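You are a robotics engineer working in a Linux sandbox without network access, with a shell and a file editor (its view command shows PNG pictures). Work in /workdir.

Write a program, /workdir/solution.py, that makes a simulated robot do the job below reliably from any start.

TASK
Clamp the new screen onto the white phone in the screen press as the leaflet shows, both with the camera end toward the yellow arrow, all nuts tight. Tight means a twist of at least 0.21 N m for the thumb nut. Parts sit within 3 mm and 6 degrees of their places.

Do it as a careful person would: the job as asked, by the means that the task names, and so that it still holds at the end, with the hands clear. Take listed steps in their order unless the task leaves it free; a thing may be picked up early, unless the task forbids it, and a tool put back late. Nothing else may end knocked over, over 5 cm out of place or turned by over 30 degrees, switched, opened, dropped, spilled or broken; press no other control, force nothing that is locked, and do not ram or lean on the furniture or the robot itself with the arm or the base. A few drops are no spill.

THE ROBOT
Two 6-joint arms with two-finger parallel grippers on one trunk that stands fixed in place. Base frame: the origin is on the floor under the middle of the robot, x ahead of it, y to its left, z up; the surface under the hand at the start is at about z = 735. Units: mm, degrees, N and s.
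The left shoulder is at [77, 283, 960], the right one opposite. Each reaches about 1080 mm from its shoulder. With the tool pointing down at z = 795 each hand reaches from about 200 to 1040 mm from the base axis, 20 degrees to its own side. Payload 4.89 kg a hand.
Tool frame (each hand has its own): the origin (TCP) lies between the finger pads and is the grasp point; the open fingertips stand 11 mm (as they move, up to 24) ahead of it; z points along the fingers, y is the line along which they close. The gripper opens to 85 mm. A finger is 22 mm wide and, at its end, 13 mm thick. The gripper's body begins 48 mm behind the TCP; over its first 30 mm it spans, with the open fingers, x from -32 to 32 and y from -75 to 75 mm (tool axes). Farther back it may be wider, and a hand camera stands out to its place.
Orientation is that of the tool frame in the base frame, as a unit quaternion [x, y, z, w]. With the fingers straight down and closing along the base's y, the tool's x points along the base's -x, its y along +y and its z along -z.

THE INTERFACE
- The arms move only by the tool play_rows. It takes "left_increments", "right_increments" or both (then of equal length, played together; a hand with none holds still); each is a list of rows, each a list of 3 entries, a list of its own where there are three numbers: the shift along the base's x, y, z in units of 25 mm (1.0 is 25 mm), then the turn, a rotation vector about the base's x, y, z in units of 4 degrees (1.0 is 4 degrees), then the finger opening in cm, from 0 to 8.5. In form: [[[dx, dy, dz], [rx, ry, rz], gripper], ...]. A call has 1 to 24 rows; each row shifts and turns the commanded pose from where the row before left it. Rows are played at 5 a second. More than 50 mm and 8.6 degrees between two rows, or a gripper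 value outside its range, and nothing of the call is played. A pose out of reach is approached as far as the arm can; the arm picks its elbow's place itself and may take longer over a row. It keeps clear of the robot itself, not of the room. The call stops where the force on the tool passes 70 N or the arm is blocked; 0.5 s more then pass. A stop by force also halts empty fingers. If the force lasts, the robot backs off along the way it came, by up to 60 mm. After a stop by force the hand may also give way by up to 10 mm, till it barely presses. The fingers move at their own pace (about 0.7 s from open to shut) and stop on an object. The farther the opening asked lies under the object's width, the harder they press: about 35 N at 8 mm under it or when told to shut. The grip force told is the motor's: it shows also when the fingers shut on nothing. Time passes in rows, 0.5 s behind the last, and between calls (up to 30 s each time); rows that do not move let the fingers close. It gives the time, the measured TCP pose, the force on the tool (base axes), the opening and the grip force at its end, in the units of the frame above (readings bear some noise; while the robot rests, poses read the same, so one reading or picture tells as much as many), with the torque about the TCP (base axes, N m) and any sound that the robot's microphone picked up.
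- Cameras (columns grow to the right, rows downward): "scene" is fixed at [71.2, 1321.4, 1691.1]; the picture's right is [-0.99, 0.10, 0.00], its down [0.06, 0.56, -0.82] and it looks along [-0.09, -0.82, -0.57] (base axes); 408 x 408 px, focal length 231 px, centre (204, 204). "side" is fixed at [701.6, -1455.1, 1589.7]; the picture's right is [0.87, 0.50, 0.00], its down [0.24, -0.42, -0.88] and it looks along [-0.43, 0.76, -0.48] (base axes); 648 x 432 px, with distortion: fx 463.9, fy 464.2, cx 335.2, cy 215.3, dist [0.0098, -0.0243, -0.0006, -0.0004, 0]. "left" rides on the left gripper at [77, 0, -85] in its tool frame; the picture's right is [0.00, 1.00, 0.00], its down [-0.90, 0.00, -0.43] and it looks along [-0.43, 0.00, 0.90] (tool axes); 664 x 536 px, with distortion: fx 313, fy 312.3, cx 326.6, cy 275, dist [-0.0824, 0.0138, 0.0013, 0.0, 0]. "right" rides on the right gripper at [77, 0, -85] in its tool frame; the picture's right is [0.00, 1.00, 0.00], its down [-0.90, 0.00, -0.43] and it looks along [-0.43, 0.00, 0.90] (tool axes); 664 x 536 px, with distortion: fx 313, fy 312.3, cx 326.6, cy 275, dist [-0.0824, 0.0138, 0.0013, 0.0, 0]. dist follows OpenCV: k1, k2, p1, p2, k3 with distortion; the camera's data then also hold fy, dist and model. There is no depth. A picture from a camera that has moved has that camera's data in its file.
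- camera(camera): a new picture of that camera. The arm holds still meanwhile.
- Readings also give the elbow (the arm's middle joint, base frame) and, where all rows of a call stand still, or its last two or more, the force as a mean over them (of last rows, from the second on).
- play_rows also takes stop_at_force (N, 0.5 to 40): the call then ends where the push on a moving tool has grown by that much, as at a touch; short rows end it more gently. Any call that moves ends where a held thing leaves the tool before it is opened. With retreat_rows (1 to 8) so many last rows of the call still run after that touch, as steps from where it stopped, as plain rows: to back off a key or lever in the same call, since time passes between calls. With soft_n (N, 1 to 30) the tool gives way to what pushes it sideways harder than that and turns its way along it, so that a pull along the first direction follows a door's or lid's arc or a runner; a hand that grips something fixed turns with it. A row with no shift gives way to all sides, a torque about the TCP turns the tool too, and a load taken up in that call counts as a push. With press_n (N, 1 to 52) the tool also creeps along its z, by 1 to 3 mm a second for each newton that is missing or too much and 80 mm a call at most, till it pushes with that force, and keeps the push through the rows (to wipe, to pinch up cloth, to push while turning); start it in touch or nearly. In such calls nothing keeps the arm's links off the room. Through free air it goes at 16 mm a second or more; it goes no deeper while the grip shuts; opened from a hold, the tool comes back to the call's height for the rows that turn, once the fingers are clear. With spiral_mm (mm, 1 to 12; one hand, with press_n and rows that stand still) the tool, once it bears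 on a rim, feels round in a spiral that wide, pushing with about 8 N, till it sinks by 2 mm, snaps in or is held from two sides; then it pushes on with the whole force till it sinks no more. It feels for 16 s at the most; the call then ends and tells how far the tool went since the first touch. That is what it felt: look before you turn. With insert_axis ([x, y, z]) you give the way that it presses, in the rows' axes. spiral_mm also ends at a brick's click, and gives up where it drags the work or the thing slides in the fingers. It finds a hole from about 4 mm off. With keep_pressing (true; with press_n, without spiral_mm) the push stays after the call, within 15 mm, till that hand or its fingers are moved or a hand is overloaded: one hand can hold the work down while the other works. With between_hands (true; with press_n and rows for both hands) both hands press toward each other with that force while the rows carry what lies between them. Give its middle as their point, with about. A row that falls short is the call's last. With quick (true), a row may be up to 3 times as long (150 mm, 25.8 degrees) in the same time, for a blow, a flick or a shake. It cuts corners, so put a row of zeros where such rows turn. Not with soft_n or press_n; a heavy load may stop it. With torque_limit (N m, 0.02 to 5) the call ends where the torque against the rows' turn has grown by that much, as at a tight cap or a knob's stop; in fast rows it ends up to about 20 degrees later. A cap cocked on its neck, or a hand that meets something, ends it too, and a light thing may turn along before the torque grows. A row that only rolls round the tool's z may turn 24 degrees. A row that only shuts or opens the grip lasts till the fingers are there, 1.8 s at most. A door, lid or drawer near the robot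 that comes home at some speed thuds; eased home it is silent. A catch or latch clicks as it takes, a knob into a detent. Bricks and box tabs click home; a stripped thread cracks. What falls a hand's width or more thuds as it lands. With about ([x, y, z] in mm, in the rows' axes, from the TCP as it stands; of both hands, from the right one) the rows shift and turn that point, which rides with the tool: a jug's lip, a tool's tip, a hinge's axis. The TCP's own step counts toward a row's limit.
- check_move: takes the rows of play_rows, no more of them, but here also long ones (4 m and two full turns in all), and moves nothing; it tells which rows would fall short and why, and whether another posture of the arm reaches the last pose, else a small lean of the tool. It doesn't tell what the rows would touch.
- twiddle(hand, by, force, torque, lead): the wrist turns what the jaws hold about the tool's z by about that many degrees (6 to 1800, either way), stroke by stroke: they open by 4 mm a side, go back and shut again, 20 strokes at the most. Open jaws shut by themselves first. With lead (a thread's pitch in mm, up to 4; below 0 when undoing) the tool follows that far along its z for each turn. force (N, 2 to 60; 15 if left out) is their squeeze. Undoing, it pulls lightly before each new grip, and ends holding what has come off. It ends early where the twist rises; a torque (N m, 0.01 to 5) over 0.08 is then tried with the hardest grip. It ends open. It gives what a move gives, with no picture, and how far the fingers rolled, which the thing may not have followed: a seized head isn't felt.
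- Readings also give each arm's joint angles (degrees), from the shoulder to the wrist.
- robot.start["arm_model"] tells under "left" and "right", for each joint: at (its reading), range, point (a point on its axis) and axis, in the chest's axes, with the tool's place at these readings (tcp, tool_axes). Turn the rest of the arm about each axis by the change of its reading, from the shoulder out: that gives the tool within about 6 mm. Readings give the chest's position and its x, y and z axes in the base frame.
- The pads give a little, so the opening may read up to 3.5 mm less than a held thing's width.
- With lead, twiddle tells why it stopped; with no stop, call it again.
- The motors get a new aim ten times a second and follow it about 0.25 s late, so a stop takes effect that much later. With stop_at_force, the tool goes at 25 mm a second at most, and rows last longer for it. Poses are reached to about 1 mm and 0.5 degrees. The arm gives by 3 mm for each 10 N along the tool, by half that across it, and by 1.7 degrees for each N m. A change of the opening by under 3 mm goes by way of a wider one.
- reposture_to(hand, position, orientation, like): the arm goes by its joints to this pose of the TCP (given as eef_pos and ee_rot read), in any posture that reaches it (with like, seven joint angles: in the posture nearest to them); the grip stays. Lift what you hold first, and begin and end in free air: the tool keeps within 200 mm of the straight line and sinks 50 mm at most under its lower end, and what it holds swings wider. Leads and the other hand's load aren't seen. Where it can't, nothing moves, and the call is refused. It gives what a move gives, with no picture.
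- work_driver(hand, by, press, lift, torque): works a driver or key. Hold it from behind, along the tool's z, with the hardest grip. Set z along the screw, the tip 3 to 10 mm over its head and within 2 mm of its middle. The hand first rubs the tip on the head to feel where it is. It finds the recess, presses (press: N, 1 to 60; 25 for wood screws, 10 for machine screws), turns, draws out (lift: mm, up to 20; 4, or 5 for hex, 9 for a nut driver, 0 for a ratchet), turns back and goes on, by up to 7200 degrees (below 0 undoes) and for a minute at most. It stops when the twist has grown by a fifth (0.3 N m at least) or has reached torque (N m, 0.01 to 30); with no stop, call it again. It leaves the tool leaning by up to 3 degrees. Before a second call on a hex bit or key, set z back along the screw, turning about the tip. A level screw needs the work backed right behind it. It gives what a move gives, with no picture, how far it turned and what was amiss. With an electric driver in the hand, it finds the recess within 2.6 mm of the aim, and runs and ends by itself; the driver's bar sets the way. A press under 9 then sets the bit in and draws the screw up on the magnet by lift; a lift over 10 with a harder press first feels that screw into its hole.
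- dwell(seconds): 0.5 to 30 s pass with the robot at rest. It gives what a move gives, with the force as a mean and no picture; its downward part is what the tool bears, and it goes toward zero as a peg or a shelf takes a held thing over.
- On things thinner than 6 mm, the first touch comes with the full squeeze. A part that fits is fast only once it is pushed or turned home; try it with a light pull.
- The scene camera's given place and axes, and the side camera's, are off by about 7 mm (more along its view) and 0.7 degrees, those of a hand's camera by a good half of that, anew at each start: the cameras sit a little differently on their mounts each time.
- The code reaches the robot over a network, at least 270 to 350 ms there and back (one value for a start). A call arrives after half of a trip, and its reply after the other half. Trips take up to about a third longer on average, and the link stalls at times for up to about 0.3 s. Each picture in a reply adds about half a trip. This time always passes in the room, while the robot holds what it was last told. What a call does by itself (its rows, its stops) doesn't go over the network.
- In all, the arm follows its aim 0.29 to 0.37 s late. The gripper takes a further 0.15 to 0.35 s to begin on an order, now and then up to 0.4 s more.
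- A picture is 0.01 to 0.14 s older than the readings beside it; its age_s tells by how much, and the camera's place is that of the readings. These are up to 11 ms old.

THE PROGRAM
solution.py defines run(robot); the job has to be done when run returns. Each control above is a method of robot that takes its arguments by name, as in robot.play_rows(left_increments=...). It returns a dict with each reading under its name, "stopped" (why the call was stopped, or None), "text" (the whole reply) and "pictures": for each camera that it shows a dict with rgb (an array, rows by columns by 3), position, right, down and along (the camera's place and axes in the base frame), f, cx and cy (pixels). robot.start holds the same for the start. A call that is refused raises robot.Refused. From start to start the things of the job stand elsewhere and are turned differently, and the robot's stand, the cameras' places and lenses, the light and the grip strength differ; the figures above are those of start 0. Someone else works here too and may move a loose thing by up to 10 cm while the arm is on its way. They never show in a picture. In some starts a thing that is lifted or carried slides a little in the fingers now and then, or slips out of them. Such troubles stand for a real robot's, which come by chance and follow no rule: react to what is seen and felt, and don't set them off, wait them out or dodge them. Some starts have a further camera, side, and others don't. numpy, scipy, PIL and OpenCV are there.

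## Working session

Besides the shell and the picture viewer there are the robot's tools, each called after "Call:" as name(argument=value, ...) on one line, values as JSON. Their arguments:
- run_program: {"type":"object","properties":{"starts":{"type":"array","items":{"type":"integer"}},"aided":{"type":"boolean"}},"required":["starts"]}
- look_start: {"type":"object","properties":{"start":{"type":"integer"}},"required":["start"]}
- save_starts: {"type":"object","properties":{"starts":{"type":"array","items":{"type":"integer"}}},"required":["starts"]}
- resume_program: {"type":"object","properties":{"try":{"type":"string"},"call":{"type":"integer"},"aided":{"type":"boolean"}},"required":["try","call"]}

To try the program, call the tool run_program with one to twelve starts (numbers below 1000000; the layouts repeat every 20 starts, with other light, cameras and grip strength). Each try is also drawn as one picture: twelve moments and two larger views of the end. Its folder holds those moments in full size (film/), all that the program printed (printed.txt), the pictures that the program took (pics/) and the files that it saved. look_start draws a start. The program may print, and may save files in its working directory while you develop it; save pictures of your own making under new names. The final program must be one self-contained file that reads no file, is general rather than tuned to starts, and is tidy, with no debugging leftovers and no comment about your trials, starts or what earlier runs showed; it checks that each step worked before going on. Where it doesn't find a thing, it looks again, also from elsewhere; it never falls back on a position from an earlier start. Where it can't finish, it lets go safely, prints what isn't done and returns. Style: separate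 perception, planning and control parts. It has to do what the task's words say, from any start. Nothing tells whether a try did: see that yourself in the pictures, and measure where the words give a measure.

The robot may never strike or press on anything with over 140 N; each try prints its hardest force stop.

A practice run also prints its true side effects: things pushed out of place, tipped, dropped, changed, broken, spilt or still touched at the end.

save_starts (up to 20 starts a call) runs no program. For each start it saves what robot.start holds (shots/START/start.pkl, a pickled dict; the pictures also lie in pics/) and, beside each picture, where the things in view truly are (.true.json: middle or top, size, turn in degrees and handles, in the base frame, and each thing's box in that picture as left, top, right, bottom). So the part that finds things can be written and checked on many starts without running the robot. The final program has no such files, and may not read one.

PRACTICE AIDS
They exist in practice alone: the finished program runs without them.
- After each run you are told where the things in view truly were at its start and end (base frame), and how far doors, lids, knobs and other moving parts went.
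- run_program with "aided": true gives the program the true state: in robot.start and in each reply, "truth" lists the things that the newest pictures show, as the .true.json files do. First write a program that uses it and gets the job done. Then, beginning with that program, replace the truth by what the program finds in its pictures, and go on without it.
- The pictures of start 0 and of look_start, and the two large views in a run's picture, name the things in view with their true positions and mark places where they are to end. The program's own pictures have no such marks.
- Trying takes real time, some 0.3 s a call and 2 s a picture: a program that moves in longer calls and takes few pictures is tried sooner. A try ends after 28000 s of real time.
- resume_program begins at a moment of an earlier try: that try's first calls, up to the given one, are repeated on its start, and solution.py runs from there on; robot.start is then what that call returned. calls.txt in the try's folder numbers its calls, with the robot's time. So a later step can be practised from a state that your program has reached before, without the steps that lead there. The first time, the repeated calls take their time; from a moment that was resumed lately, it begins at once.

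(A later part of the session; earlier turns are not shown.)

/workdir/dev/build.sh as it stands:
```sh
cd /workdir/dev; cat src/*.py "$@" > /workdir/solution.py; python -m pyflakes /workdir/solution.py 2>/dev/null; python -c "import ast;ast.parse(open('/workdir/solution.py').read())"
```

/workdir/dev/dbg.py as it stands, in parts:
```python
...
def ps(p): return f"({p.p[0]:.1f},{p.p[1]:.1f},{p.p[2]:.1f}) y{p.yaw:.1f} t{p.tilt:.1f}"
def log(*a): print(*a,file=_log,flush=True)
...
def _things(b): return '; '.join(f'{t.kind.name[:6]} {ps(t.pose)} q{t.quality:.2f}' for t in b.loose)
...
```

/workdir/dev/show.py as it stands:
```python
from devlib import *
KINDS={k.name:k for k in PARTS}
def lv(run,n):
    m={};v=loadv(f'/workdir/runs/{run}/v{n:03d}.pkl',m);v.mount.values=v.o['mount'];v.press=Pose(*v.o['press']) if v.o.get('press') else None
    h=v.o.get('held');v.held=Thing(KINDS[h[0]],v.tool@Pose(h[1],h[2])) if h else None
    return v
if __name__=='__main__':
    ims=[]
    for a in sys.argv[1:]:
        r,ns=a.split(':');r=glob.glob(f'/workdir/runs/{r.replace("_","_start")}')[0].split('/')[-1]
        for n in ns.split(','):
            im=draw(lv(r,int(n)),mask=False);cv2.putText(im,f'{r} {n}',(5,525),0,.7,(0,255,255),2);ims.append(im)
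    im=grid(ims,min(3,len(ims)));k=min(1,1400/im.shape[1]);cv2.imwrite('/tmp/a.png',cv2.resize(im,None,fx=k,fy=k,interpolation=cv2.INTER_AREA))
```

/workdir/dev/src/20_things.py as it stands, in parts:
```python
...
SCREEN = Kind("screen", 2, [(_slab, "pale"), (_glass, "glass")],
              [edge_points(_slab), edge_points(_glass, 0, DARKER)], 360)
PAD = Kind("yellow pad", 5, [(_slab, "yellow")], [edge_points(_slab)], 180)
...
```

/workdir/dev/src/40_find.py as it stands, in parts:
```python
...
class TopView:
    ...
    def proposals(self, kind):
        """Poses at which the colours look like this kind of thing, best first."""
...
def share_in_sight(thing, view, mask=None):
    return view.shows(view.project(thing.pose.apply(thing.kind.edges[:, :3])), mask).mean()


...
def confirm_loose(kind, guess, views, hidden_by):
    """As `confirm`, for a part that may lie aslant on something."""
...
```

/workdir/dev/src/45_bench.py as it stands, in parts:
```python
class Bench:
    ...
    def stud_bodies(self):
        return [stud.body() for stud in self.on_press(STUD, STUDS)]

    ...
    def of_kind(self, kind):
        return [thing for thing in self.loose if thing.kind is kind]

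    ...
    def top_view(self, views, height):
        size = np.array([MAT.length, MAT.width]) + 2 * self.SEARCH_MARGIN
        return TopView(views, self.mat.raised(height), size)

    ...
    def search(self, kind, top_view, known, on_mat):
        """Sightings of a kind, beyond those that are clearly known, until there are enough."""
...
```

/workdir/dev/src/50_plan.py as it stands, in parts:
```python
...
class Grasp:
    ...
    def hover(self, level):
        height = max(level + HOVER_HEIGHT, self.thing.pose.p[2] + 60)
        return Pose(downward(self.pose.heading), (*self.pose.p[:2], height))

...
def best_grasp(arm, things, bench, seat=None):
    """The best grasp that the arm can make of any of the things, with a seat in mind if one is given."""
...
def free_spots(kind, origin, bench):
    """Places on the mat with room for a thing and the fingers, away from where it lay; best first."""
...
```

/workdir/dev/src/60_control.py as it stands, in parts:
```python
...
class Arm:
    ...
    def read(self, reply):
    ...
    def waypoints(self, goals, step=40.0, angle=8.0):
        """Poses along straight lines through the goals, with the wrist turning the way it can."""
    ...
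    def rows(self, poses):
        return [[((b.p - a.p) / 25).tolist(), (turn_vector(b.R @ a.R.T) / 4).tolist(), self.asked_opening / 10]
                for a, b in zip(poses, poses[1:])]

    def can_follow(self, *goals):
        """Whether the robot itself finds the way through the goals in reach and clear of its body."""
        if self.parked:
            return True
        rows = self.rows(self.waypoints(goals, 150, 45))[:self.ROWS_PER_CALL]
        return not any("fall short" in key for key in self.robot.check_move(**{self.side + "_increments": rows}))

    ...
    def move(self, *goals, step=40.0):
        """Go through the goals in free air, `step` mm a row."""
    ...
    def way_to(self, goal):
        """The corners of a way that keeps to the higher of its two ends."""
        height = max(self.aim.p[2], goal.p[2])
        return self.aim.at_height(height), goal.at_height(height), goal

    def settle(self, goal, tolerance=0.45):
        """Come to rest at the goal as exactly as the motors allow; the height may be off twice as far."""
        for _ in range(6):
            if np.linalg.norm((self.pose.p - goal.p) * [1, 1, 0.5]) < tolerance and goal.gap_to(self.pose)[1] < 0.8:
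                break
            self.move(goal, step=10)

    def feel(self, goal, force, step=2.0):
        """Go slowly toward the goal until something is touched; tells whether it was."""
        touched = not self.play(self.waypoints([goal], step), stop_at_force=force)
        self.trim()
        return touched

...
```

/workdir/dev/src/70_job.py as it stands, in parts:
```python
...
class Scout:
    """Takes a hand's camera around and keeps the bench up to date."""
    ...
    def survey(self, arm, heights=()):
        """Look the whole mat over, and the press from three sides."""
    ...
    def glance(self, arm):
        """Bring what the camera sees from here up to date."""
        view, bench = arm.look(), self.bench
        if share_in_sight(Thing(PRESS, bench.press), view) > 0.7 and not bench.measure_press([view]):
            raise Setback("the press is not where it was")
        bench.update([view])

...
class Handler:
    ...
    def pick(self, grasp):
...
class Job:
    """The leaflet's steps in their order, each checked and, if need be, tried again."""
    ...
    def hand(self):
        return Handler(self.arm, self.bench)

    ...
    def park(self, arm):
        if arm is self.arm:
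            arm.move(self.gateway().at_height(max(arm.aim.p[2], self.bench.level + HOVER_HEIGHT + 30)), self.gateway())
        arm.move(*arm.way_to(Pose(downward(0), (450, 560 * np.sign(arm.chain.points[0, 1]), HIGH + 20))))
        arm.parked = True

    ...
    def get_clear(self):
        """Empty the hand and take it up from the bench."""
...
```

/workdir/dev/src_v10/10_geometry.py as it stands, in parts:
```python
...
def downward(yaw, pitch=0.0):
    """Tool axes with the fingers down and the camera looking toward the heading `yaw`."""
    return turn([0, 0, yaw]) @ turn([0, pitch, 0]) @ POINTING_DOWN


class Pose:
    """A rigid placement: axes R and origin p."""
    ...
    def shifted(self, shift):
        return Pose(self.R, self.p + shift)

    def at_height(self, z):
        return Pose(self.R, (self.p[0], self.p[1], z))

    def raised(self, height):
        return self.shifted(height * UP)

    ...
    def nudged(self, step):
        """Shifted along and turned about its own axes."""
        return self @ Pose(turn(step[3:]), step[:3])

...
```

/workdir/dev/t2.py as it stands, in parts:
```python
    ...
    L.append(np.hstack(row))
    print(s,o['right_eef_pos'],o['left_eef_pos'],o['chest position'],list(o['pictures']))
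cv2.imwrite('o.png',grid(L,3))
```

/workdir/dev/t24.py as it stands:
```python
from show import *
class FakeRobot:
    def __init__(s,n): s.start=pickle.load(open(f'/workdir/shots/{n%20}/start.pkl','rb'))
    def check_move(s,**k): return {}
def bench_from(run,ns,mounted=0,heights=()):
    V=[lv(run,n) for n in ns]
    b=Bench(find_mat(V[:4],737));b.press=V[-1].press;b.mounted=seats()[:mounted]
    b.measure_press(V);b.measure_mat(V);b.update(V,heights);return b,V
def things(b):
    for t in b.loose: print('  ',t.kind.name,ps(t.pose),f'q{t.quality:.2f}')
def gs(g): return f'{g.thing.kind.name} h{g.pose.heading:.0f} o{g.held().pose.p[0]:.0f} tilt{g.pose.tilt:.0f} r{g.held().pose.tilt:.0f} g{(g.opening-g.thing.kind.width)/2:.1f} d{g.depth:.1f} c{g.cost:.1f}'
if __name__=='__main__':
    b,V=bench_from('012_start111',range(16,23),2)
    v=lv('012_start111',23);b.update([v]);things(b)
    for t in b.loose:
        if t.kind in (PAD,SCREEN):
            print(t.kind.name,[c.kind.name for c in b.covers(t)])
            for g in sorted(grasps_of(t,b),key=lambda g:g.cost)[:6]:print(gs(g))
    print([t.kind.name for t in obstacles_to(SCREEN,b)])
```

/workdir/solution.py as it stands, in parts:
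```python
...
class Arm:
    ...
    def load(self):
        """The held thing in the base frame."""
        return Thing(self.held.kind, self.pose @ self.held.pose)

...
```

View /tmp/a.png

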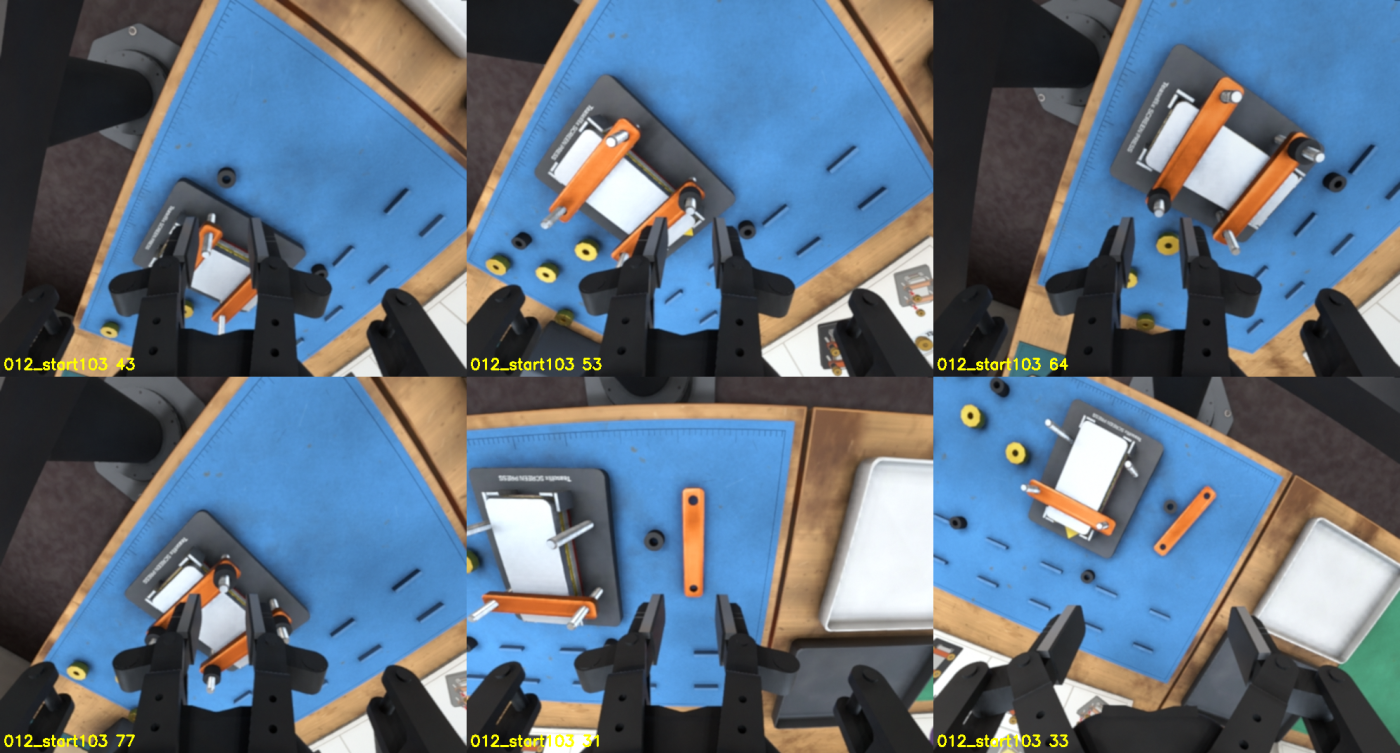

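```bash
cd /workdir/dev; cat exp_track.py; ls ../runs | head -30 | tr '\n' ' '; for d in ../runs/00[1-7]*; do grep -l "exp\|track" $d/solution.py 2>/dev/null; done; python - <<'EOF'
import pickle
s=pickle.load(open('/workdir/shots/0/start.pkl','rb'))
for k,v in s['arm_model']['right'].items(): print(k,v)
EOF
grep -h check_move ../runs/012_start108/printed.txt | head -3
```

```text
def run(robot):
    a=Arm(robot,'right');f=open('log.txt','w')
    def rec(tag): f.write(f"{tag} {np.round(a.p-a.cp,1).tolist()} {np.round(np.degrees((a.R*a.cR.inv()).as_rotvec()),1).tolist()}\n");f.flush()
    P=np.array([420,0,900.])
    for i in range(5):
        a.go([600,-150,930],down(0));rec('A');a.go(P,down(60));rec('B')
    for i in range(3):
        a.go(P+[0,0,20]);rec('up')
        for k in range(1,6): a.go(P+[0,0,20-4*k],step=2);rec('dn')
    for i in range(5): a.go();rec('still')
    for k in range(8): a.go(a.cp+[0.3,0,0]);rec('x+.3')
    for k in range(8): a.go(a.cp+[0,0.3,0]);rec('y+.3')
    for i in range(3):
        a.go(P+[0,0,20]);rec('up');a.go(P,step=1,stop_at_force=5);rec('dn guard')
    for i in range(3):
        a.go(P+[0,0,20]);rec('up');a.go(P,step=1,soft_n=2);rec('dn soft')
    for i in range(3):
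        a.go(P+[30,-20,20]);a.go(P);T=P+[0.2,0.3,0]
        for k in range(5):
            a.go(a.cp+0.7*(T-a.p));f.write(f'servo {np.round(a.p-T,1).tolist()}\n')
    f.close()
002_start0 003_start0 004_start0 005_start21 005_start24 005_start26 005_start39 006_start27 007_start23 007_start33 008_start40 008_start41 008_start42 008_start43 008_start44 008_start45 008_start46 008_start47 008_start48 008_start49 009_start50 009_start52 009_start54 009_start56 009_start57 009_start58 009_start59 010_start60 010_start62 010_start64 ../runs/007_start23/solution.py
../runs/007_start33/solution.py
at [13.46, 19.55, 0.0, 83.35, 102.9, 90.0, 13.46]
range [[-170.0, 170.0], [-95.0, 112.0], [0.0, 0.0], [2.0, 164.0], [-66.0, 273.0], [-170.0, 170.0], [-175.0, 175.0]]
point [[60.0, -420.0, 0.0], [27.9, -285.8, 0.0], [27.9, -285.8, 0.0], [196.7, -380.1, 400.5], [568.3, -291.1, 313.0], [538.7, -167.6, 313.0], [636.0, -144.3, 213.0]]
axis [[0.0, 0.0, 1.0], [-0.2328, 0.9725, 0.0], [0.0, 0.0, 0.0], [-0.2328, 0.9725, 0.0], [0.2328, -0.9725, 0.0], [-0.9725, -0.2328, 0.0], [0.0, 0.0, -1.0]]
slides [False, False, False, False, False, False, False]
tcp [636.0, -144.3, 70.9]
tool_axes [[-1.0, 0.0, 0.0], [0.0, 1.0, 0.0], [0.0, 0.0, -1.0]]
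```

```bash
cd /workdir/runs; cat 007_start23/log.txt | tr '\n' ';' | sed 's/\] \[[^]]*\]/]/g' | cut -c1-3000; echo; python - <<'EOF'
import re
L=[l for l in open('/workdir/runs/012_start108/log.txt') if 'check_move' in l]
print(L[0]);print(len(set(L)))
EOF
```

```text
  pic 1;  pic 2;  pic 3;press (382.2,18.1,750.8) yaw -3.0 tilt 0.0 0.9599332220367279 [4.076156128261306, -32.056939556155754, -106.4928313752936, -0.19389054705828912, -0.007108070013628918, 0.22294816832557954];  pic 4;  pic 5;red bed seen (468.5,204.6,745.7) yaw -114.9 tilt 4.0 0.96 truth (469.0,204.0,746.5) yaw -115.0 tilt 0.0;  [down touch=False depth=7.0] t=31.0 (470.1,204.6,758.7) yaw -114.9 tilt 4.3 F[ 0.5 -0.4  0.1] T[0.03 0.01 0.02] w=70.0 g=0.1  ;  [grip] t=33.8 (470.0,204.6,758.9) yaw -114.9 tilt 4.2 F[-1.   0.3 -0.2] T[ 0.03 -0.02  0.  ] w=58.0 g=22.7  ;  [lift] t=35.4 (469.1,204.4,770.7) yaw -114.9 tilt 4.2 F[ 0.6 -0.4 -1.4] T[ 0.01  0.02 -0.01] w=58.0 g=22.6  ;  [over] t=39.0 (381.7,18.0,837.2) yaw 177.1 tilt 0.3 F[-0.1 -0.3 -1.1] T[-0.02  0.02  0.  ] w=58.0 g=22.8  ;  pic 6;  held [ 0.31  0.2  13.14] change [ 0.33 -0.2  -0.67] 1.0 press [ 0.24  0.22 -0.  ] -0.06 0.89 102;  pic 7;  held [ 0.35  0.16 13.19] change [ 0.04  0.05 -0.06] 0.98 press [ 0.22  0.11 -0.  ] 0.01 0.77 89;  err [ 0.22  0.29 25.26];  [placed True err [ 0.82 -0.41 20.96]] t=49.2 (383.7,17.7,789.9) yaw 177.1 tilt 0.6 F[-0.1 -0.9 -0.1] T[0. 0. 0.] w=58.0 g=22.7 stopped in row 4 (right hand): the force on the tool changed by as muc ;  [open] t=51.4 (383.7,17.8,789.9) yaw 177.1 tilt 0.6 F[0.8 0.4 0.2] T[-0.02  0.    0.  ] w=66.8 g=0.0  ;  pic 8;  result (0.8,-0.2,3.8) yaw -0.1 tilt 0.4 0.97 want 5 ['(0.8,-0.0,4.7) yaw 180.0 tilt 0.0'];  pic 9;phone seen (607.0,87.6,748.1) yaw -179.8 tilt 7.1 0.96 truth (607.0,87.0,748.0) yaw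 180.0 tilt 0.0;  [down touch=False depth=8.5] t=62.8 (608.4,87.9,759.0) yaw -179.9 tilt 7.0 F[-0.8  0.2  0.7] T[ 0.   -0.02  0.  ] w=70.0 g=0.1  ;  [grip] t=65.0 (608.5,87.9,759.2) yaw -179.4 tilt 7.0 F[0.5 1.  1.2] T[-0.05  0.    0.04] w=58.1 g=18.5  ;  [lift] t=66.6 (608.1,87.9,770.7) yaw -179.4 tilt 7.0 F[ 0.5 -0.1 -1.5] T[0.02 0.   0.02] w=58.1 g=18.6  ;  [over] t=74.2 (382.1,18.3,836.9) yaw -2.9 tilt 0.3 F[-0.4 -1.3 -1.3] T[0.03 0.   0.  ] w=58.1 g=18.6  ;  pic 10;  held [ 0.32  0.1  10.98] change [ 0.1  -0.1  -0.53] 0.85 press [-0.11 -0.48 -0.  ] 0.03 0.89 120;  pic 11;  held [ 0.28  0.08 11.01] change [-0.04  0.02 -0.04] 0.85 press [-0.04 -0.42 -0.  ] 0.05 0.79 103;  err [ 0.75 -0.21 20.34];  [placed True err [ 0.65 -0.11 10.74]] t=84.8 (382.5,17.6,783.5) yaw -2.9 tilt 0.5 F[-1.   0.3 -1.5] T[ 0.01  0.01 -0.02] w=58.1 g=18.8 stopped in row 7 (right hand): the force on the tool changed by as muc ;  [open] t=86.7 (383.4,17.9,783.5) yaw -2.9 tilt 0.2 F[-0.4  0.4 -0.7] T[0.01 0.02 0.01] w=67.3 g=0.1  ;  pic 12;  result (0.5,0.0,11.5) yaw -0.0 tilt 0.4 0.98 want 11 ['(0.8,-0.0,11.2) yaw -0.0 tilt 0.0'];  pic 13;screen seen (555.0,0.1,745.9) yaw -0.1 tilt 0.2 0.97 truth (555.0,0.0,746.0) yaw 0.0 tilt 0.0;  [down touch=False depth=4.5] t=98.0 (554.8,-0.1,761.1) yaw -0.2 tilt 0.1 F[ 0.1 -0.4 -0.1] T[-0.02  0.   -0.02] w=70.4 g=0.0  ;  [grip] t=100.6 (554.7,-0.0,761.4) yaw 0.3 tilt 0.1 F[-0.5  0.4  0.4] T[-0.02 -0.01  0.02] w=57.9 g=22.5  ;  [lift]

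    check_move: left hand would fall short: row 5 (row 5: the arm would meet the robot's body; short by 36.0 mm and 0.0 degrees; no clear posture reaches the last pose from here; it does with the tool turned by [2.0,

341
```

```bash
cd /workdir/dev; cp -r src src_v12; python - <<'EOF'
import pickle
for n in range(10):
    s=pickle.load(open(f'/workdir/shots/{n}/start.pkl','rb'));print(n,s['left_eef_pos'],s['right_eef_pos'],s['chest position'])
EOF
cat > exp2.py <<'EOF'

def probe(job):
    arm=job.arm;res={}
    arm.move(*arm.way_to(Pose(downward(0),(420,0,900))))
    for pitch in (0,15,30,-15):
      for heading in range(-180,180,45):
        for y in range(-330,331,55):
            goals=[Pose(downward(heading,pitch),(x,y,762)) for x in range(340,179,-10)]
            poses=arm.waypoints([goals[0]],600,90)+goals[1:]
            try: r=job.robot._r.check_move(**{arm.side+'_increments':arm.rows(poses)})
            except Exception as e: r={'text':'REFUSED '+str(e)}
            res[heading,pitch,y]=(len(poses)-len(goals),r)
      pickle.dump((arm.side,res),open('probe.pkl','wb'))
def track(job,variants):
    arm=job.arm;rng=np.random.default_rng(1)
    for k in range(16):
      for v in variants:
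        goal=Pose(downward(rng.uniform(-100,100)),(rng.uniform(320,420),rng.uniform(-80,80),880))
        arm.move(Pose(downward(goal.heading+rng.uniform(-30,30)),goal.p+[rng.uniform(50,150),rng.uniform(-150,150),45]))
        arm.move(goal.raised(40));E=[]
        rec=lambda:E.append(np.round(arm.pose.p-goal.p,1).tolist())
        if v in (0,3):
            arm.move(goal.raised(2),step=15);arm.settle(goal);rec()
        else:
            hs=(10,7.5,5,2.5,0) if v==1 else np.arange(10.5,-.1,-1.5)
            for h in hs: arm.move(goal.raised(h),step=15);rec()
        if v==3:
            for h in (1.5,3,4.5): arm.feel(goal.raised(-h),10);rec()
        else:
            for h in (3,8): arm.feel(arm.aim.at_height(goal.p[2]-h),10);rec()
        log('TRACK',v,E)
def drops(job):
    b=job.bench;job.scout.survey(job.arm);arm=job.arm;rng=np.random.default_rng(2)
    for t in [t for t in b.loose if t.kind.is_round]:
        try:
            g=best_grasp(arm,[t],b)
            if not g: continue
            job.hand.hover(g);job.scout.glance(arm)
            t=min(b.of_kind(t.kind),key=lambda u:np.linalg.norm(u.pose.p-t.pose.p));g=best_grasp(arm,[t],b)
            job.hand.pick(g)
            spot=free_spots(PAD,t.pose,b)[0];h=b.level+115
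            a=arm.aim.at_height(h);e=Pose(arm.aim.R,(*spot.p[:2],h));d=(e.p-a.p);d=d/np.linalg.norm(d)
            arm.move(a,e.shifted(-d*70));arm.held=None;arm.asked_opening=t.kind.width+6
            arm.move(e.shifted(d*20),step=30);job.scout.glance(arm);log('DROP',t.kind.name,ps(spot),_things(b))
        except Setback as e: log('fail',e);job.get_clear()
    job.scout.survey(job.arm)
KEYS=__KEYS__
def _jobrun(job):
    job.scout=Scout(job.robot,job.arms);job.bench=job.scout.bench
    n=min(KEYS,key=lambda k:np.abs(np.subtract(KEYS[k],job.robot.start['left_eef_pos'])).sum())
    if job.bench.mat.p[1]>0 and n!=8: job.arms.reverse()
    job.park(job.arms[1])
    if n==8: probe(job)
    elif n==1: track(job,(0,3))
    elif n==2: track(job,(1,2))
    else: drops(job)
    job.withdraw=lambda:None
Job.run=_jobrun
EOF
python - <<'EOF'
import pickle
K={n:pickle.load(open(f'/workdir/shots/{n}/start.pkl','rb'))['left_eef_pos'] for n in (1,2,3,4,5,8)}
s=open('/workdir/dev/exp2.py').read().replace('__KEYS__',repr({k:[float(x) for x in v] for k,v in K.items()}));open('/workdir/dev/exp2b.py','w').write(s)
EOF
bash build.sh dbg.py exp2b.py
```

```text
0 [691.5, 361.2, 1051.6] [636.1, -144.2, 1030.9] [0.1, 0.0, 960.0]
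1 [599.6, 56.8, 999.7] [499.1, -420.7, 1030.2] [-0.1, 0.1, 960.0]
2 [577.7, 220.2, 1033.4] [703.4, -270.9, 994.4] [-0.1, 0.0, 960.0]
3 [583.7, 207.4, 1054.8] [584.0, -321.9, 1001.0] [0.1, 0.1, 960.2]
4 [650.4, 200.1, 1023.4] [591.1, -274.2, 1067.1] [-0.0, 0.0, 960.1]
5 [549.8, 109.2, 1016.3] [570.8, -362.8, 1083.7] [-0.1, -0.2, 960.0]
6 [546.7, 123.7, 1087.6] [580.5, -407.8, 1026.5] [-0.1, -0.0, 959.9]
7 [544.5, 133.4, 998.8] [684.9, -351.3, 1055.6] [0.1, 0.0, 959.8]
8 [533.8, 170.3, 1071.9] [615.8, -206.3, 1081.5] [-0.0, 0.1, 960.2]
9 [600.0, 280.9, 1062.8] [531.1, -179.3, 1003.8] [0.0, 0.0, 960.0]
```

Call:
run_program(starts=[1,2,3,4,5,8])

```text
start 1: the program ran to its end; ended at 470 s after 260 calls; force stops 0; side effects: none; picture: runs/013_start1/film.png
truly, at the start (base frame, mm): screen press base middle [420.0, -110.0, 774.0], turned -90.0 degrees; red rubber bed middle [647.0, 117.0, 743.0], turned 76.0 degrees; white phone body middle [637.0, -3.0, 747.0], turned -94.0 degrees; new screen middle [605.0, -100.0, 745.0], turned -92.0 degrees; yellow rubber pad middle [597.0, -138.0, 747.0], turned -83.0 degrees; pressure plate middle [581.0, -255.0, 748.0], turned -90.0 degrees; cross bar middle [435.0, 118.0, 741.0], turned -89.0 degrees; cross bar middle [435.0, 56.0, 741.0], turned -93.0 degrees; rubber buffer middle [469.0, -241.0, 743.0], turned -39.0 degrees; rubber buffer middle [350.0, 119.0, 743.0], turned -108.0 degrees; rubber buffer middle [522.0, 23.0, 743.0], turned 38.0 degrees; thumb nut middle [624.0, -324.0, 744.0], turned -69.0 degrees; thumb nut middle [402.0, -267.0, 744.0], turned 18.0 degrees; thumb nut middle [418.0, -354.0, 743.0], turned 52.0 degrees; thumb nut middle [352.0, -294.0, 744.0], turned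 -100.0 degrees; address label middle [473.0, -435.0, 810.0], turned -90.0 degrees
truly, at the end (base frame, mm): screen press base middle [420.0, -110.0, 774.0], turned -90.0 degrees; red rubber bed middle [647.0, 117.0, 743.0], turned 76.0 degrees; white phone body middle [637.0, -3.0, 747.0], turned -94.0 degrees; new screen middle [605.0, -100.0, 745.0], turned -92.0 degrees; yellow rubber pad middle [597.0, -138.0, 747.0], turned -83.0 degrees; pressure plate middle [581.0, -255.0, 748.0], turned -90.0 degrees; cross bar middle [435.0, 118.0, 741.0], turned -89.0 degrees; cross bar middle [435.0, 56.0, 741.0], turned -93.0 degrees; rubber buffer middle [469.0, -241.0, 743.0], turned -39.0 degrees; rubber buffer middle [320.0, -5.0, 743.0], turned -26.0 degrees; rubber buffer middle [350.0, 119.0, 743.0], turned -108.0 degrees; rubber buffer middle [522.0, 23.0, 743.0], turned 38.0 degrees; thumb nut middle [624.0, -324.0, 744.0], turned -69.0 degrees; thumb nut middle [402.0, -267.0, 744.0], turned 18.0 degrees; thumb nut middle [352.0, -294.0, 744.0], turned -100.0 degrees; white tray middle [430.0, 308.0, 746.0], turned -90.0 degrees
The screen is clamped onto the phone and all four nuts are tight.

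start 2: the program ran to its end; ended at 552 s after 338 calls; force stops 0; side effects: none; picture: runs/013_start2/film.png
truly, at the start (base frame, mm): screen press base middle [316.0, -23.0, 774.0], turned -88.0 degrees; red rubber bed middle [458.0, 182.0, 747.0], turned 89.0 degrees; white phone body middle [583.0, 167.0, 740.0], turned -2.0 degrees; new screen middle [506.0, 12.0, 745.0], turned -93.0 degrees; yellow rubber pad middle [469.0, -71.0, 747.0], turned 158.0 degrees; pressure plate middle [466.0, -205.0, 748.0], turned -88.0 degrees; cross bar middle [415.0, 225.0, 741.0], turned 177.0 degrees; cross bar middle [294.0, 194.0, 741.0], turned 81.0 degrees; rubber buffer middle [294.0, 122.0, 743.0], turned -117.0 degrees; rubber buffer middle [274.0, 77.0, 743.0], turned -141.0 degrees; rubber buffer middle [340.0, -201.0, 743.0], turned -159.0 degrees; rubber buffer middle [359.0, 129.0, 743.0], turned -150.0 degrees; thumb nut middle [283.0, -150.0, 744.0], turned -135.0 degrees; thumb nut middle [558.0, -72.0, 744.0], turned -131.0 degrees; thumb nut middle [225.0, -143.0, 744.0], turned -32.0 degrees; thumb nut middle [285.0, -204.0, 744.0], turned -138.0 degrees
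truly, at the end (base frame, mm): screen press base middle [316.0, -23.0, 774.0], turned -88.0 degrees; red rubber bed middle [458.0, 182.0, 747.0], turned 89.0 degrees; white phone body middle [583.0, 167.0, 740.0], turned -2.0 degrees; new screen middle [506.0, 12.0, 745.0], turned -93.0 degrees; yellow rubber pad middle [469.0, -71.0, 747.0], turned 158.0 degrees; pressure plate middle [466.0, -205.0, 748.0], turned -88.0 degrees; cross bar middle [415.0, 225.0, 741.0], turned 177.0 degrees; cross bar middle [294.0, 194.0, 741.0], turned 81.0 degrees; rubber buffer middle [294.0, 122.0, 743.0], turned -117.0 degrees; rubber buffer middle [274.0, 77.0, 743.0], turned -141.0 degrees; rubber buffer middle [340.0, -201.0, 743.0], turned -159.0 degrees; rubber buffer middle [359.0, 129.0, 743.0], turned -150.0 degrees; thumb nut middle [283.0, -150.0, 744.0], turned -135.0 degrees; thumb nut middle [558.0, -72.0, 744.0], turned -131.0 degrees; thumb nut middle [225.0, -143.0, 744.0], turned -32.0 degrees; thumb nut middle [285.0, -204.0, 744.0], turned -138.0 degrees
The screen is clamped onto the phone and all four nuts are tight.

start 3: the program ran to its end; ended at 282 s after 140 calls; force stops 0; side effects: none; picture: runs/013_start3/film.png
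truly, at the start (base frame, mm): screen press base middle [382.0, 18.0, 774.0], turned -93.0 degrees; red rubber bed middle [469.0, 204.0, 744.0], turned 155.0 degrees; white phone body middle [607.0, 87.0, 745.0], turned 90.0 degrees; new screen middle [555.0, 0.0, 745.0], turned -90.0 degrees; yellow rubber pad middle [589.0, -78.0, 746.0], turned -78.0 degrees; pressure plate middle [617.0, -241.0, 745.0], turned 4.0 degrees; cross bar middle [323.0, 243.0, 741.0], turned 45.0 degrees; cross bar middle [375.0, 163.0, 741.0], turned -90.0 degrees; rubber buffer middle [367.0, 125.0, 743.0], turned -111.0 degrees; rubber buffer middle [515.0, -154.0, 743.0], turned 54.0 degrees; rubber buffer middle [509.0, 57.0, 743.0], turned -73.0 degrees; thumb nut middle [367.0, -165.0, 744.0], turned 30.0 degrees; thumb nut middle [427.0, -237.0, 744.0], turned 45.0 degrees; thumb nut middle [388.0, -92.0, 744.0], turned 83.0 degrees; thumb nut middle [310.0, -204.0, 744.0], turned -124.0 degrees; address label middle [423.0, -335.0, 810.0], turned -90.0 degrees
truly, at the end (base frame, mm): screen press base middle [382.0, 18.0, 774.0], turned -93.0 degrees; red rubber bed middle [469.0, 204.0, 744.0], turned 155.0 degrees; white phone body middle [607.0, 87.0, 745.0], turned 90.0 degrees; new screen middle [555.0, 0.0, 745.0], turned -90.0 degrees; yellow rubber pad middle [589.0, -78.0, 746.0], turned -78.0 degrees; pressure plate middle [617.0, -241.0, 745.0], turned 4.0 degrees; cross bar middle [323.0, 243.0, 741.0], turned 45.0 degrees; cross bar middle [375.0, 163.0, 741.0], turned -90.0 degrees; rubber buffer middle [312.0, 114.0, 743.0], turned -126.0 degrees; rubber buffer middle [436.0, -111.0, 743.0], turned -108.0 degrees; rubber buffer middle [357.0, -184.0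, 743.0], turned 61.0 degrees; rubber buffer middle [467.0, -215.0, 746.0], turned -6.0 degrees; thumb nut middle [372.0, -137.0, 750.0], turned 105.0 degrees; thumb nut middle [375.0, -185.0, 749.0], turned 62.0 degrees; thumb nut middle [430.0, -143.0, 744.0], turned 104.0 degrees; thumb nut middle [406.0, -126.0, 744.0], turned -56.0 degrees
The screen is clamped onto the phone and all four nuts are tight.

start 4: the program ran to its end; ended at 279 s after 148 calls; force stops 0; side effects: none; picture: runs/013_start4/film.png
truly, at the start (base frame, mm): screen press base middle [395.0, -38.0, 774.0], turned -97.0 degrees; red rubber bed middle [555.0, 130.0, 747.0], turned -90.0 degrees; white phone body middle [586.0, 34.0, 747.0], turned -63.0 degrees; new screen middle [349.0, 125.0, 746.0], turned 92.0 degrees; yellow rubber pad middle [602.0, -252.0, 744.0], turned -33.0 degrees; pressure plate middle [399.0, -259.0, 742.0], turned 99.0 degrees; cross bar middle [374.0, 161.0, 741.0], turned -85.0 degrees; cross bar middle [375.0, 113.0, 741.0], turned -90.0 degrees; rubber buffer middle [562.0, 187.0, 743.0], turned 136.0 degrees; rubber buffer middle [432.0, -174.0, 743.0], turned -69.0 degrees; thumb nut middle [535.0, -94.0, 744.0], turned -98.0 degrees; thumb nut middle [511.0, -284.0, 744.0], turned 98.0 degrees; thumb nut middle [365.0, -182.0, 744.0], turned 21.0 degrees; black tray middle [585.0, 346.0, 746.0], turned -90.0 degrees; address label middle [423.0, -385.0, 810.0], turned -90.0 degrees; label feeder middle [466.0, -385.0, 772.0], turned -90.0 degrees
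truly, at the end (base frame, mm): screen press base middle [395.0, -38.0, 774.0], turned -97.0 degrees; red rubber bed middle [555.0, 130.0, 747.0], turned -90.0 degrees; white phone body middle [586.0, 34.0, 747.0], turned -63.0 degrees; new screen middle [349.0, 125.0, 746.0], turned 92.0 degrees; yellow rubber pad middle [602.0, -252.0, 744.0], turned -33.0 degrees; pressure plate middle [399.0, -259.0, 742.0], turned 99.0 degrees; cross bar middle [374.0, 161.0, 741.0], turned -85.0 degrees; cross bar middle [375.0, 113.0, 741.0], turned -90.0 degrees; rubber buffer middle [357.0, -125.0, 743.0], turned 153.0 degrees; rubber buffer middle [432.0, -174.0, 743.0], turned -69.0 degrees; rubber buffer middle [537.0, -66.0, 743.0], turned 99.0 degrees; rubber buffer middle [328.0, -129.0, 743.0], turned 9.0 degrees; thumb nut middle [393.0, -151.0, 744.0], turned -95.0 degrees; thumb nut middle [514.0, -197.0, 744.0], turned -22.0 degrees; thumb nut middle [469.0, -192.0, 744.0], turned 16.0 degrees; thumb nut middle [293.0, -98.0, 744.0], turned 122.0 degrees
The screen is clamped onto the phone and all four nuts are tight.

start 5: the program ran to its end; ended at 284 s after 145 calls; force stops 0; side effects: none; picture: runs/013_start5/film.png
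truly, at the start (base frame, mm): screen press base middle [377.0, -50.0, 774.0], turned -90.0 degrees; red rubber bed middle [555.0, 130.0, 747.0], turned -90.0 degrees; white phone body middle [554.0, 44.0, 747.0], turned -98.0 degrees; new screen middle [555.0, -50.0, 745.0], turned -90.0 degrees; yellow rubber pad middle [601.0, -73.0, 748.0], turned -87.0 degrees; pressure plate middle [638.0, -252.0, 742.0], turned -164.0 degrees; cross bar middle [348.0, 200.0, 741.0], turned 140.0 degrees; cross bar middle [407.0, 83.0, 741.0], turned 79.0 degrees; rubber buffer middle [353.0, -184.0, 743.0], turned -3.0 degrees; rubber buffer middle [439.0, 197.0, 743.0], turned -142.0 degrees; thumb nut middle [434.0, -198.0, 744.0], turned -112.0 degrees; thumb nut middle [307.0, -219.0, 744.0], turned 173.0 degrees; thumb nut middle [370.0, -240.0, 744.0], turned 155.0 degrees; thumb nut middle [508.0, -116.0, 744.0], turned 87.0 degrees; address label middle [423.0, -385.0, 810.0], turned -90.0 degrees; label feeder middle [466.0, -385.0, 772.0], turned -90.0 degrees
truly, at the end (base frame, mm): screen press base middle [377.0, -50.0, 774.0], turned -90.0 degrees; red rubber bed middle [555.0, 130.0, 747.0], turned -90.0 degrees; white phone body middle [554.0, 44.0, 747.0], turned -98.0 degrees; new screen middle [555.0, -50.0, 745.0], turned -90.0 degrees; yellow rubber pad middle [601.0, -73.0, 748.0], turned -87.0 degrees; pressure plate middle [638.0, -252.0, 742.0], turned -164.0 degrees; cross bar middle [348.0, 200.0, 741.0], turned 140.0 degrees; cross bar middle [407.0, 83.0, 741.0], turned 79.0 degrees; rubber buffer middle [387.0, 149.0, 743.0], turned -40.0 degrees; rubber buffer middle [396.0, -219.0, 743.0], turned -13.0 degrees; rubber buffer middle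 [394.0, -169.0, 743.0], turned 31.0 degrees; rubber buffer middle [461.0, -181.0, 746.0], turned -31.0 degrees; thumb nut middle [358.0, -218.0, 744.0], turned -102.0 degrees; thumb nut middle [403.0, 77.0, 752.0], turned 163.0 degrees; thumb nut middle [472.0, -203.0, 744.0], turned 144.0 degrees; thumb nut middle [509.0, -115.0, 745.0], turned 83.0 degrees
The screen is clamped onto the phone and all four nuts are tight.

start 8: the program ran to its end; ended at 156 s after 418 calls; force stops 0; side effects: none; picture: runs/013_start8/film.png
truly, at the start (base frame, mm): screen press base middle [322.0, -13.0, 774.0], turned 94.0 degrees; red rubber bed middle [505.0, 177.0, 747.0], turned -89.0 degrees; white phone body middle [489.0, 96.0, 747.0], turned -87.0 degrees; new screen middle [505.0, 0.0, 745.0], turned -90.0 degrees; yellow rubber pad middle [511.0, -46.0, 748.0], turned -13.0 degrees; pressure plate middle [524.0, -200.0, 749.0], turned -128.0 degrees; cross bar middle [358.0, 148.0, 741.0], turned -173.0 degrees; cross bar middle [229.0, 219.0, 741.0], turned -6.0 degrees; rubber buffer middle [427.0, -140.0, 743.0], turned -145.0 degrees; rubber buffer middle [235.0, 119.0, 743.0], turned 8.0 degrees; rubber buffer middle [311.0, 195.0, 743.0], turned 129.0 degrees; rubber buffer middle [494.0, 234.0, 743.0], turned -63.0 degrees; thumb nut middle [249.0, -119.0, 744.0], turned -28.0 degrees; thumb nut middle [393.0, -210.0, 744.0], turned 69.0 degrees; thumb nut middle [317.0, -211.0, 744.0], turned -16.0 degrees; thumb nut middle [343.0, -140.0, 744.0], turned 87.0 degrees
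truly, at the end (base frame, mm): screen press base middle [322.0, -13.0, 774.0], turned 94.0 degrees; red rubber bed middle [505.0, 177.0, 747.0], turned -89.0 degrees; white phone body middle [489.0, 96.0, 747.0], turned -87.0 degrees; new screen middle [505.0, 0.0, 745.0], turned -90.0 degrees; yellow rubber pad middle [511.0, -46.0, 748.0], turned -13.0 degrees; pressure plate middle [524.0, -200.0, 749.0], turned -128.0 degrees; cross bar middle [358.0, 148.0, 741.0], turned -173.0 degrees; cross bar middle [229.0, 219.0, 741.0], turned -6.0 degrees; rubber buffer middle [427.0, -140.0, 743.0], turned -145.0 degrees; rubber buffer middle [235.0, 119.0, 743.0], turned 8.0 degrees; rubber buffer middle [311.0, 195.0, 743.0], turned 129.0 degrees; rubber buffer middle [494.0, 234.0, 743.0], turned -63.0 degrees; thumb nut middle [249.0, -119.0, 744.0], turned -28.0 degrees; thumb nut middle [393.0, -210.0, 744.0], turned 69.0 degrees; thumb nut middle [317.0, -211.0, 744.0], turned -16.0 degrees; thumb nut middle [343.0, -140.0, 744.0], turned 87.0 degrees
The screen is clamped onto the phone and all four nuts are tight.
```

```bash
cd /workdir/runs; python - <<'EOF'
import numpy as np,ast,pickle,re
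np.set_printoptions(precision=2,suppress=True,linewidth=170)
D={}
for s in (1,2):
    for l in open(f'013_start{s}/log.txt'):
        if l.startswith('TRACK'):
            v=int(l.split()[1]);D.setdefault(v,[]).append(ast.literal_eval(l.split(None,2)[2]))
for v,E in D.items():
    E=np.array(E);lat=np.linalg.norm(E[...,:2],axis=-1)
    print(v,'mean',lat.mean(0),'\n   max',lat.max(0),'\n  z',E[...,2].mean(0))
print(np.array(D[0])[:,:,:2].reshape(16,-1))
print(np.array(D[2])[:6,:,:2].transpose(0,2,1))
side,res=pickle.load(open('013_start8/probe.pkl','rb'));print(side)
k=[k for k in res if 'short' in res[k][1]['text']];print(len(k),len(res));print(res[k[3]])
EOF
```

```text
0 mean [0.32 0.35 0.44] 
   max [0.5  1.   1.17] 
  z [ 0.01 -2.96 -8.06]
3 mean [0.29 0.4  0.35 0.34] 
   max [0.45 0.81 0.82 0.91] 
  z [-0.03 -1.39 -2.86 -4.53]
1 mean [0.84 0.56 0.58 0.62 0.58 0.56 0.73] 
   max [1.66 1.34 1.2  1.3  1.43 1.   1.39] 
  z [10.09  7.41  5.06  2.47  0.01 -2.91 -7.91]
2 mean [0.85 0.62 0.6  0.63 0.5  0.57 0.62 0.51 0.62 0.54] 
   max [1.8  1.14 1.43 1.33 0.85 1.3  1.04 1.03 1.04 1.14] 
  z [10.53  9.29  7.55  6.06  4.59  3.09  1.4   0.1  -3.07 -8.08]
[[-0.1  0.3 -0.   0.   0.2  0.3]
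 [-0.2  0.1 -0.1  0.2 -0.2  0.4]
 [-0.4  0.   0.3  0.5  0.3  0.5]
 [-0.2 -0.3 -0.2 -0.3 -0.3 -0.1]
 [-0.3 -0.  -0.5 -0.  -0.1 -0. ]
 [ 0.1 -0.   0.1 -0.   0.2 -0.1]
 [-0.4 -0.2 -0.3 -0.   0.2  0.8]
 [ 0.  -0.4  0.2 -0.3  0.4  0.7]
 [ 0.3  0.1  0.2  0.   0.1 -0.2]
 [-0.2  0.1 -0.3  0.1 -0.5  0.2]
 [ 0.5 -0.  -0.1  0.1  0.1  0.1]
 [-0.4  0.2  0.2  0.1  0.1 -0.1]
 [ 0.1 -0.   0.5  0.1 -0.1  0.2]
 [ 0.2 -0.4  0.3 -0.4  0.6 -0.1]
 [-0.2 -0.2 -0.2 -0.1 -0.4 -0.1]
 [-0.1  0.3 -0.8  0.6 -1.   0.6]]
[[[ 0.6 -0.  -0.3 -0.2 -0.1 -0.4  0.6 -0.4  0.8 -0.4]
  [-0.4  0.4  0.4 -0.7 -0.7  0.3  0.6  0.3  0.2 -0.2]]

 [[ 1.7  0.7 -0.3 -0.3 -0.3  0.2  0.2  0.4  0.5 -0.2]
  [-0.6 -0.8 -0.1  0.1 -0.1  0.2 -0.1 -0.2 -0.1 -0.4]]

 [[-0.4 -0.3  0.7  0.5  0.6  0.2 -0.7  0.5 -0.6  0.3]
  [-0.7 -0.6 -0.3 -0.3 -0.4  0.4  0.1 -0.3 -0.8 -0.7]]

 [[-0.7 -0.9  0.2  0.2  0.2  0.3  0.3  0.2 -0.6 -0.3]
  [-0.8  0.2  0.4  0.3  0.3  0.2  0.2  0.5  0.1 -0.5]]

 [[-1.2  0.6  0.5  0.4  0.4  0.7  0.4  0.6  0.5  0.2]
  [-0.6 -0.4 -0.4  0.7  0.4 -0.4  0.7 -0.7 -0.8  0.4]]

 [[-0.5 -0.2  0.7  0.3 -0.4  0.5  0.6 -0.5  0.1  0.2]
  [-0.2 -0.1 -0.   1.3 -0.4 -0.1 -0.2 -0.2  0.1  0.9]]]
right
391 416
(2, {'stopped': None, 'text': "right hand would fall short: row 17, 18 (row 17: the arm would meet the robot's body; short by 6.0 mm and 0.0 degrees; no clear posture reaches the last pose from here; it does with the tool turned by [-11.0, 11.0, 0.0] degrees about the base axes)", 'right hand would fall short': "row 17, 18 (row 17: the arm would meet the robot's body; short by 6.0 mm and 0.0 degrees; no clear posture reaches the last pose from here; it does with the tool turned by [-11.0, 11.0, 0.0] degrees about the base axes)", 'pictures': {}})
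```

```bash
cd /workdir/runs; python - <<'EOF'
import numpy as np,pickle,re
side,res=pickle.load(open('013_start8/probe.pkl','rb'))
ys=list(range(-330,331,55));print(' '*10,*[f'{y:5d}' for y in ys])
why=set()
for pitch in (0,15,30,-15):
  for h in range(-180,180,45):
    row=[]
    for y in ys:
        n,r=res[h,pitch,y];t=r['text']
        m=re.search(r'row ([\d, ]+) \(row \d+: ([^;]*)',t)
        if 'REFUSED' in t: row.append('  REF');continue
        if not m: row.append('    .');continue
        rows=[int(x) for x in m.group(1).split(',')];why.add(m.group(2))
        c={"the arm would meet the robot's body":'b','the arm would meet the other arm':'o'}.get(m.group(2),'?')
        row.append(f'{340-10*(rows[0]-n-1):4d}{c}')
    print(f'p{pitch:3d} h{h:4d}',*row)
print(why)
EOF
```

```text
            -330  -275  -220  -165  -110   -55     0    55   110   165   220   275   330
p  0 h-180  340b  350?  270b  200b  190b  190b  190b  190b  190b  190b  240o  270o  290o
p  0 h-135  340b  310b  270b  220b  220b  270?  340?  350?  220b  220b  230o  270o  290o
p  0 h -90  340b  310b  270b  240b  240b  240b  240b  240b  240b  240b  240o  270o  290o
p  0 h -45  340b  310b  270b  220b  220b  220b  220b  220b  220b  220b  240o  270o  290o
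p  0 h   0  340b  310b  270b  200b  190b  190b  190b  190b  190b  190b  240o  270o  290o
p  0 h  45  340b  310b  270b  220b  220b  220b  220b  220b  220b  220b  240o  270o  290o
p  0 h  90  340b  310b  270b  240b  240b  240b  240b  240b  240b  240b  240o  270o  290o
p  0 h 135  340b  310b  270b  220b  220b  220b  220b  220b  220b  220b  240o  270o  290o
p 15 h-180  350b  350b  340b  270b  200b  200b  200b  200b  200b  200b  310o  340o  350o
p 15 h-135  350b  350b  350b  310b  230b  270?  330?  350?  230b  230b  230b  290o  320o
p 15 h -90  350b  340b  320b  280b  240b  240b  240b  240b  240b  240b  240b  250o  270o
p 15 h -45  300b  280b  260b  210b  210b  210b  210b  210b  210b  210b  220o  260o  260o
p 15 h   0  270b  240b  200b     .     .     .     .     .     .     .  200o  260o  270o
p 15 h  45  270b  230b  210b  210b  210b  210b  210b  210b  210b  210b  230o  260o  270o
p 15 h  90  310b  260b  240b  240b  240b  240b  240b  240b  240b  250o  270o  300o  320o
p 15 h 135  350b  330b  270b  230b  230b  230b  230b  230b  230b  280o  320o  330o  350o
p 30 h-180  350b  350b  350b  300b  210b  210b  210b  210b  210b  210b  350o  350o  350o
p 30 h-135  350b  350b  350b  350b  310b  270?  330?  350?  240b  240b  240b  270o  350o
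p 30 h -90  350b  350b  340b  320b  290b  250b  250b  250b  250b  250b  250b  250b  260o
p 30 h -45  250b  250b  230b  210b  210b  210b  210b  210b  210b  210b  210b  240o  240o
p 30 h   0  200b     .     .     .     .     .     .     .     .     .     .  240o  250o
p 30 h  45  210b  210b  210b  210b  210b  210b  210b  210b  210b  210b  210o  230o  250o
p 30 h  90  260b  250b  250b  250b  250b  250b  250b  250b  260o  280o  300o  320o  310o
p 30 h 135  350b  330b  240b  240b  240b  240b  240b  240b  320o  350o  350o  350o  350o
p-15 h-180  270b  350?  200b     .     .     .     .     .     .     .     .  230o  240o
p-15 h-135  270b  230b  210b  210b  220?  280?  340?  350?  210b  210b  220o  240o  270o
p-15 h -90  310b  260b  240b  240b  240b  240b  240b  240b  240b  250o  270o  300o  320o
p-15 h -45  350b  330b  270b  230b  230b  230b  230b  230b  230b  280o  320o  330o  350o
p-15 h   0  350b  350b  340b  270b  200b  200b  200b  200b  200b  200b  310o  340o  350o
p-15 h  45  350b  350b  350b  310b  230b  230b  230b  230b  230b  230b  230b  290o  320o
p-15 h  90  350b  340b  320b  280b  240b  240b  240b  240b  240b  240b  240b  240o  270o
p-15 h 135  300b  280b  260b  210b  210b  210b  210b  210b  210b  210b  210b  230o  250o
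{"the arm would meet the robot's body", 'the arm would meet the other arm', 'joint 6 at its end (1 is at the shoulder)'}
```

```bash
cd /workdir/dev; grep -h "survey\|fail\|SETB" -A1 ../runs/013_start3/log.txt | tail -4 | cut -c1-900;  grep -h "survey\|fail" -A1 ../runs/013_start5/log.txt | tail -3 | cut -c1-900; ls ../runs/013_start3/v* | tail -1;  ls ../runs/013_start5/v* | tail -1; cat > t26.py <<'EOF'
from t24 import *
run='012_start111'
b,V=bench_from(run,range(16,23),2);m=b.mat;v=lv(run,23);rng=np.random.default_rng(0)
for k in range(12):
    b.mat=m.nudged([*rng.normal(0,.7,2),0,0,0,rng.normal(0,.1)]);tv=b.top_view([v],10.)
    for g in itertools.islice(tv.proposals(SCREEN),6):
        t=confirm_loose(SCREEN,g,[v],b.stud_bodies())
        if t.quality>.3:print(k,ps(g),'->',ps(t.pose),t.quality,share_in_sight(t,v))
EOF
python t26.py
```

```text
  hover pic21 thumb nut (427.2,-236.8,750.7) y-8.3 t0.5 h100
--
  survey right pic29 press (382.4,18.0,750.7) y-3.0 t0.0 mount [-0.7  -0.26  7.35  0.01  0.1   0.06] unexpl 929
      thumb  (430.2,-142.6,750.7) y13.5 t0.1 q1.00; yellow (589.0,-77.7,748.5) y12.1 t0.5 q1.00; screen (555.1,0.2,745.5) y-0.0 t0.4 q0.99; cross  (322.9,242.5,745.0) y135.1 t0.1 q0.99; red be (469.1,204.4,746.1) y65.1 t4.0 q0.99; phone (607.3,87.3,748.2) y-179.7 t6.7 q0.98; buffer (435.7,-110.5,748.7) y0.0 t0.2 q0.96; buffer (311.9,113.8,748.9) y0.1 t0.7 q0.95; buffer (356.5,-183.7,748.7) y0.0 t0.1 q0.94; pressu (617.5,-241.3,748.8) y93.7 t5.8 q0.88; cross  (375.1,163.2,744.7) y-0.1 t0.4 q0.84; thumb  (406.3,-126.0,750.7) y-4.5 t18.5 q0.73
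--
  survey right pic29 press (377.1,-49.8,751.2) y-0.1 t0.0 mount [ 4.09 -1.66  3.3  -0.27 -0.1  -0.72] unexpl 4288
      thumb  (357.8,-217.4,751.2) y-11.5 t0.2 q1.00; pressu (637.4,-252.5,747.2) y106.1 t0.2 q1.00; red be (555.3,129.9,749.1) y-0.1 t0.1 q1.00; phone (553.9,44.1,750.4) y-8.1 t0.4 q1.00; yellow (601.1,-73.1,750.9) y2.6 t0.1 q1.00; cross  (348.4,200.7,744.7) y50.1 t2.5 q1.00; thumb  (403.1,77.3,759.0) y1.0 t0.7 q0.99; thumb  (471.8,-202.6,751.2) y1.8 t0.0 q0.98; buffer (387.0,149.3,749.2) y0.6 t0.1 q0.96; thumb  (508.5,-114.8,751.3) y-3.9 t1.3 q0.95; buffer (395.9,-218.5,749.2) y0.6 t0.1 q0.95; buffer (394.5,-168.8,749.2) y0.6 t0.0 q0.94; cross  (407.4,83.1,745.2) y169.2 t0.2 q0.90
../runs/013_start3/v029.pkl
../runs/013_start5/v029.pkl
0 (205.7,-97.4,746.3) yaw -85.0 tilt 0.0 -> (196.2,-97.3,755.8) yaw -88.2 tilt 28.3 0.9433962264150944 0.25728155339805825
3 (200.6,-105.5,746.3) yaw 85.0 tilt 0.0 -> (194.5,-105.8,754.9) yaw 88.9 tilt 28.6 0.9444444444444444 0.2669902912621359
9 (200.9,-105.5,746.3) yaw 85.0 tilt 0.0 -> (194.6,-105.7,755.0) yaw 88.9 tilt 28.6 0.9444444444444444 0.2621359223300971
```

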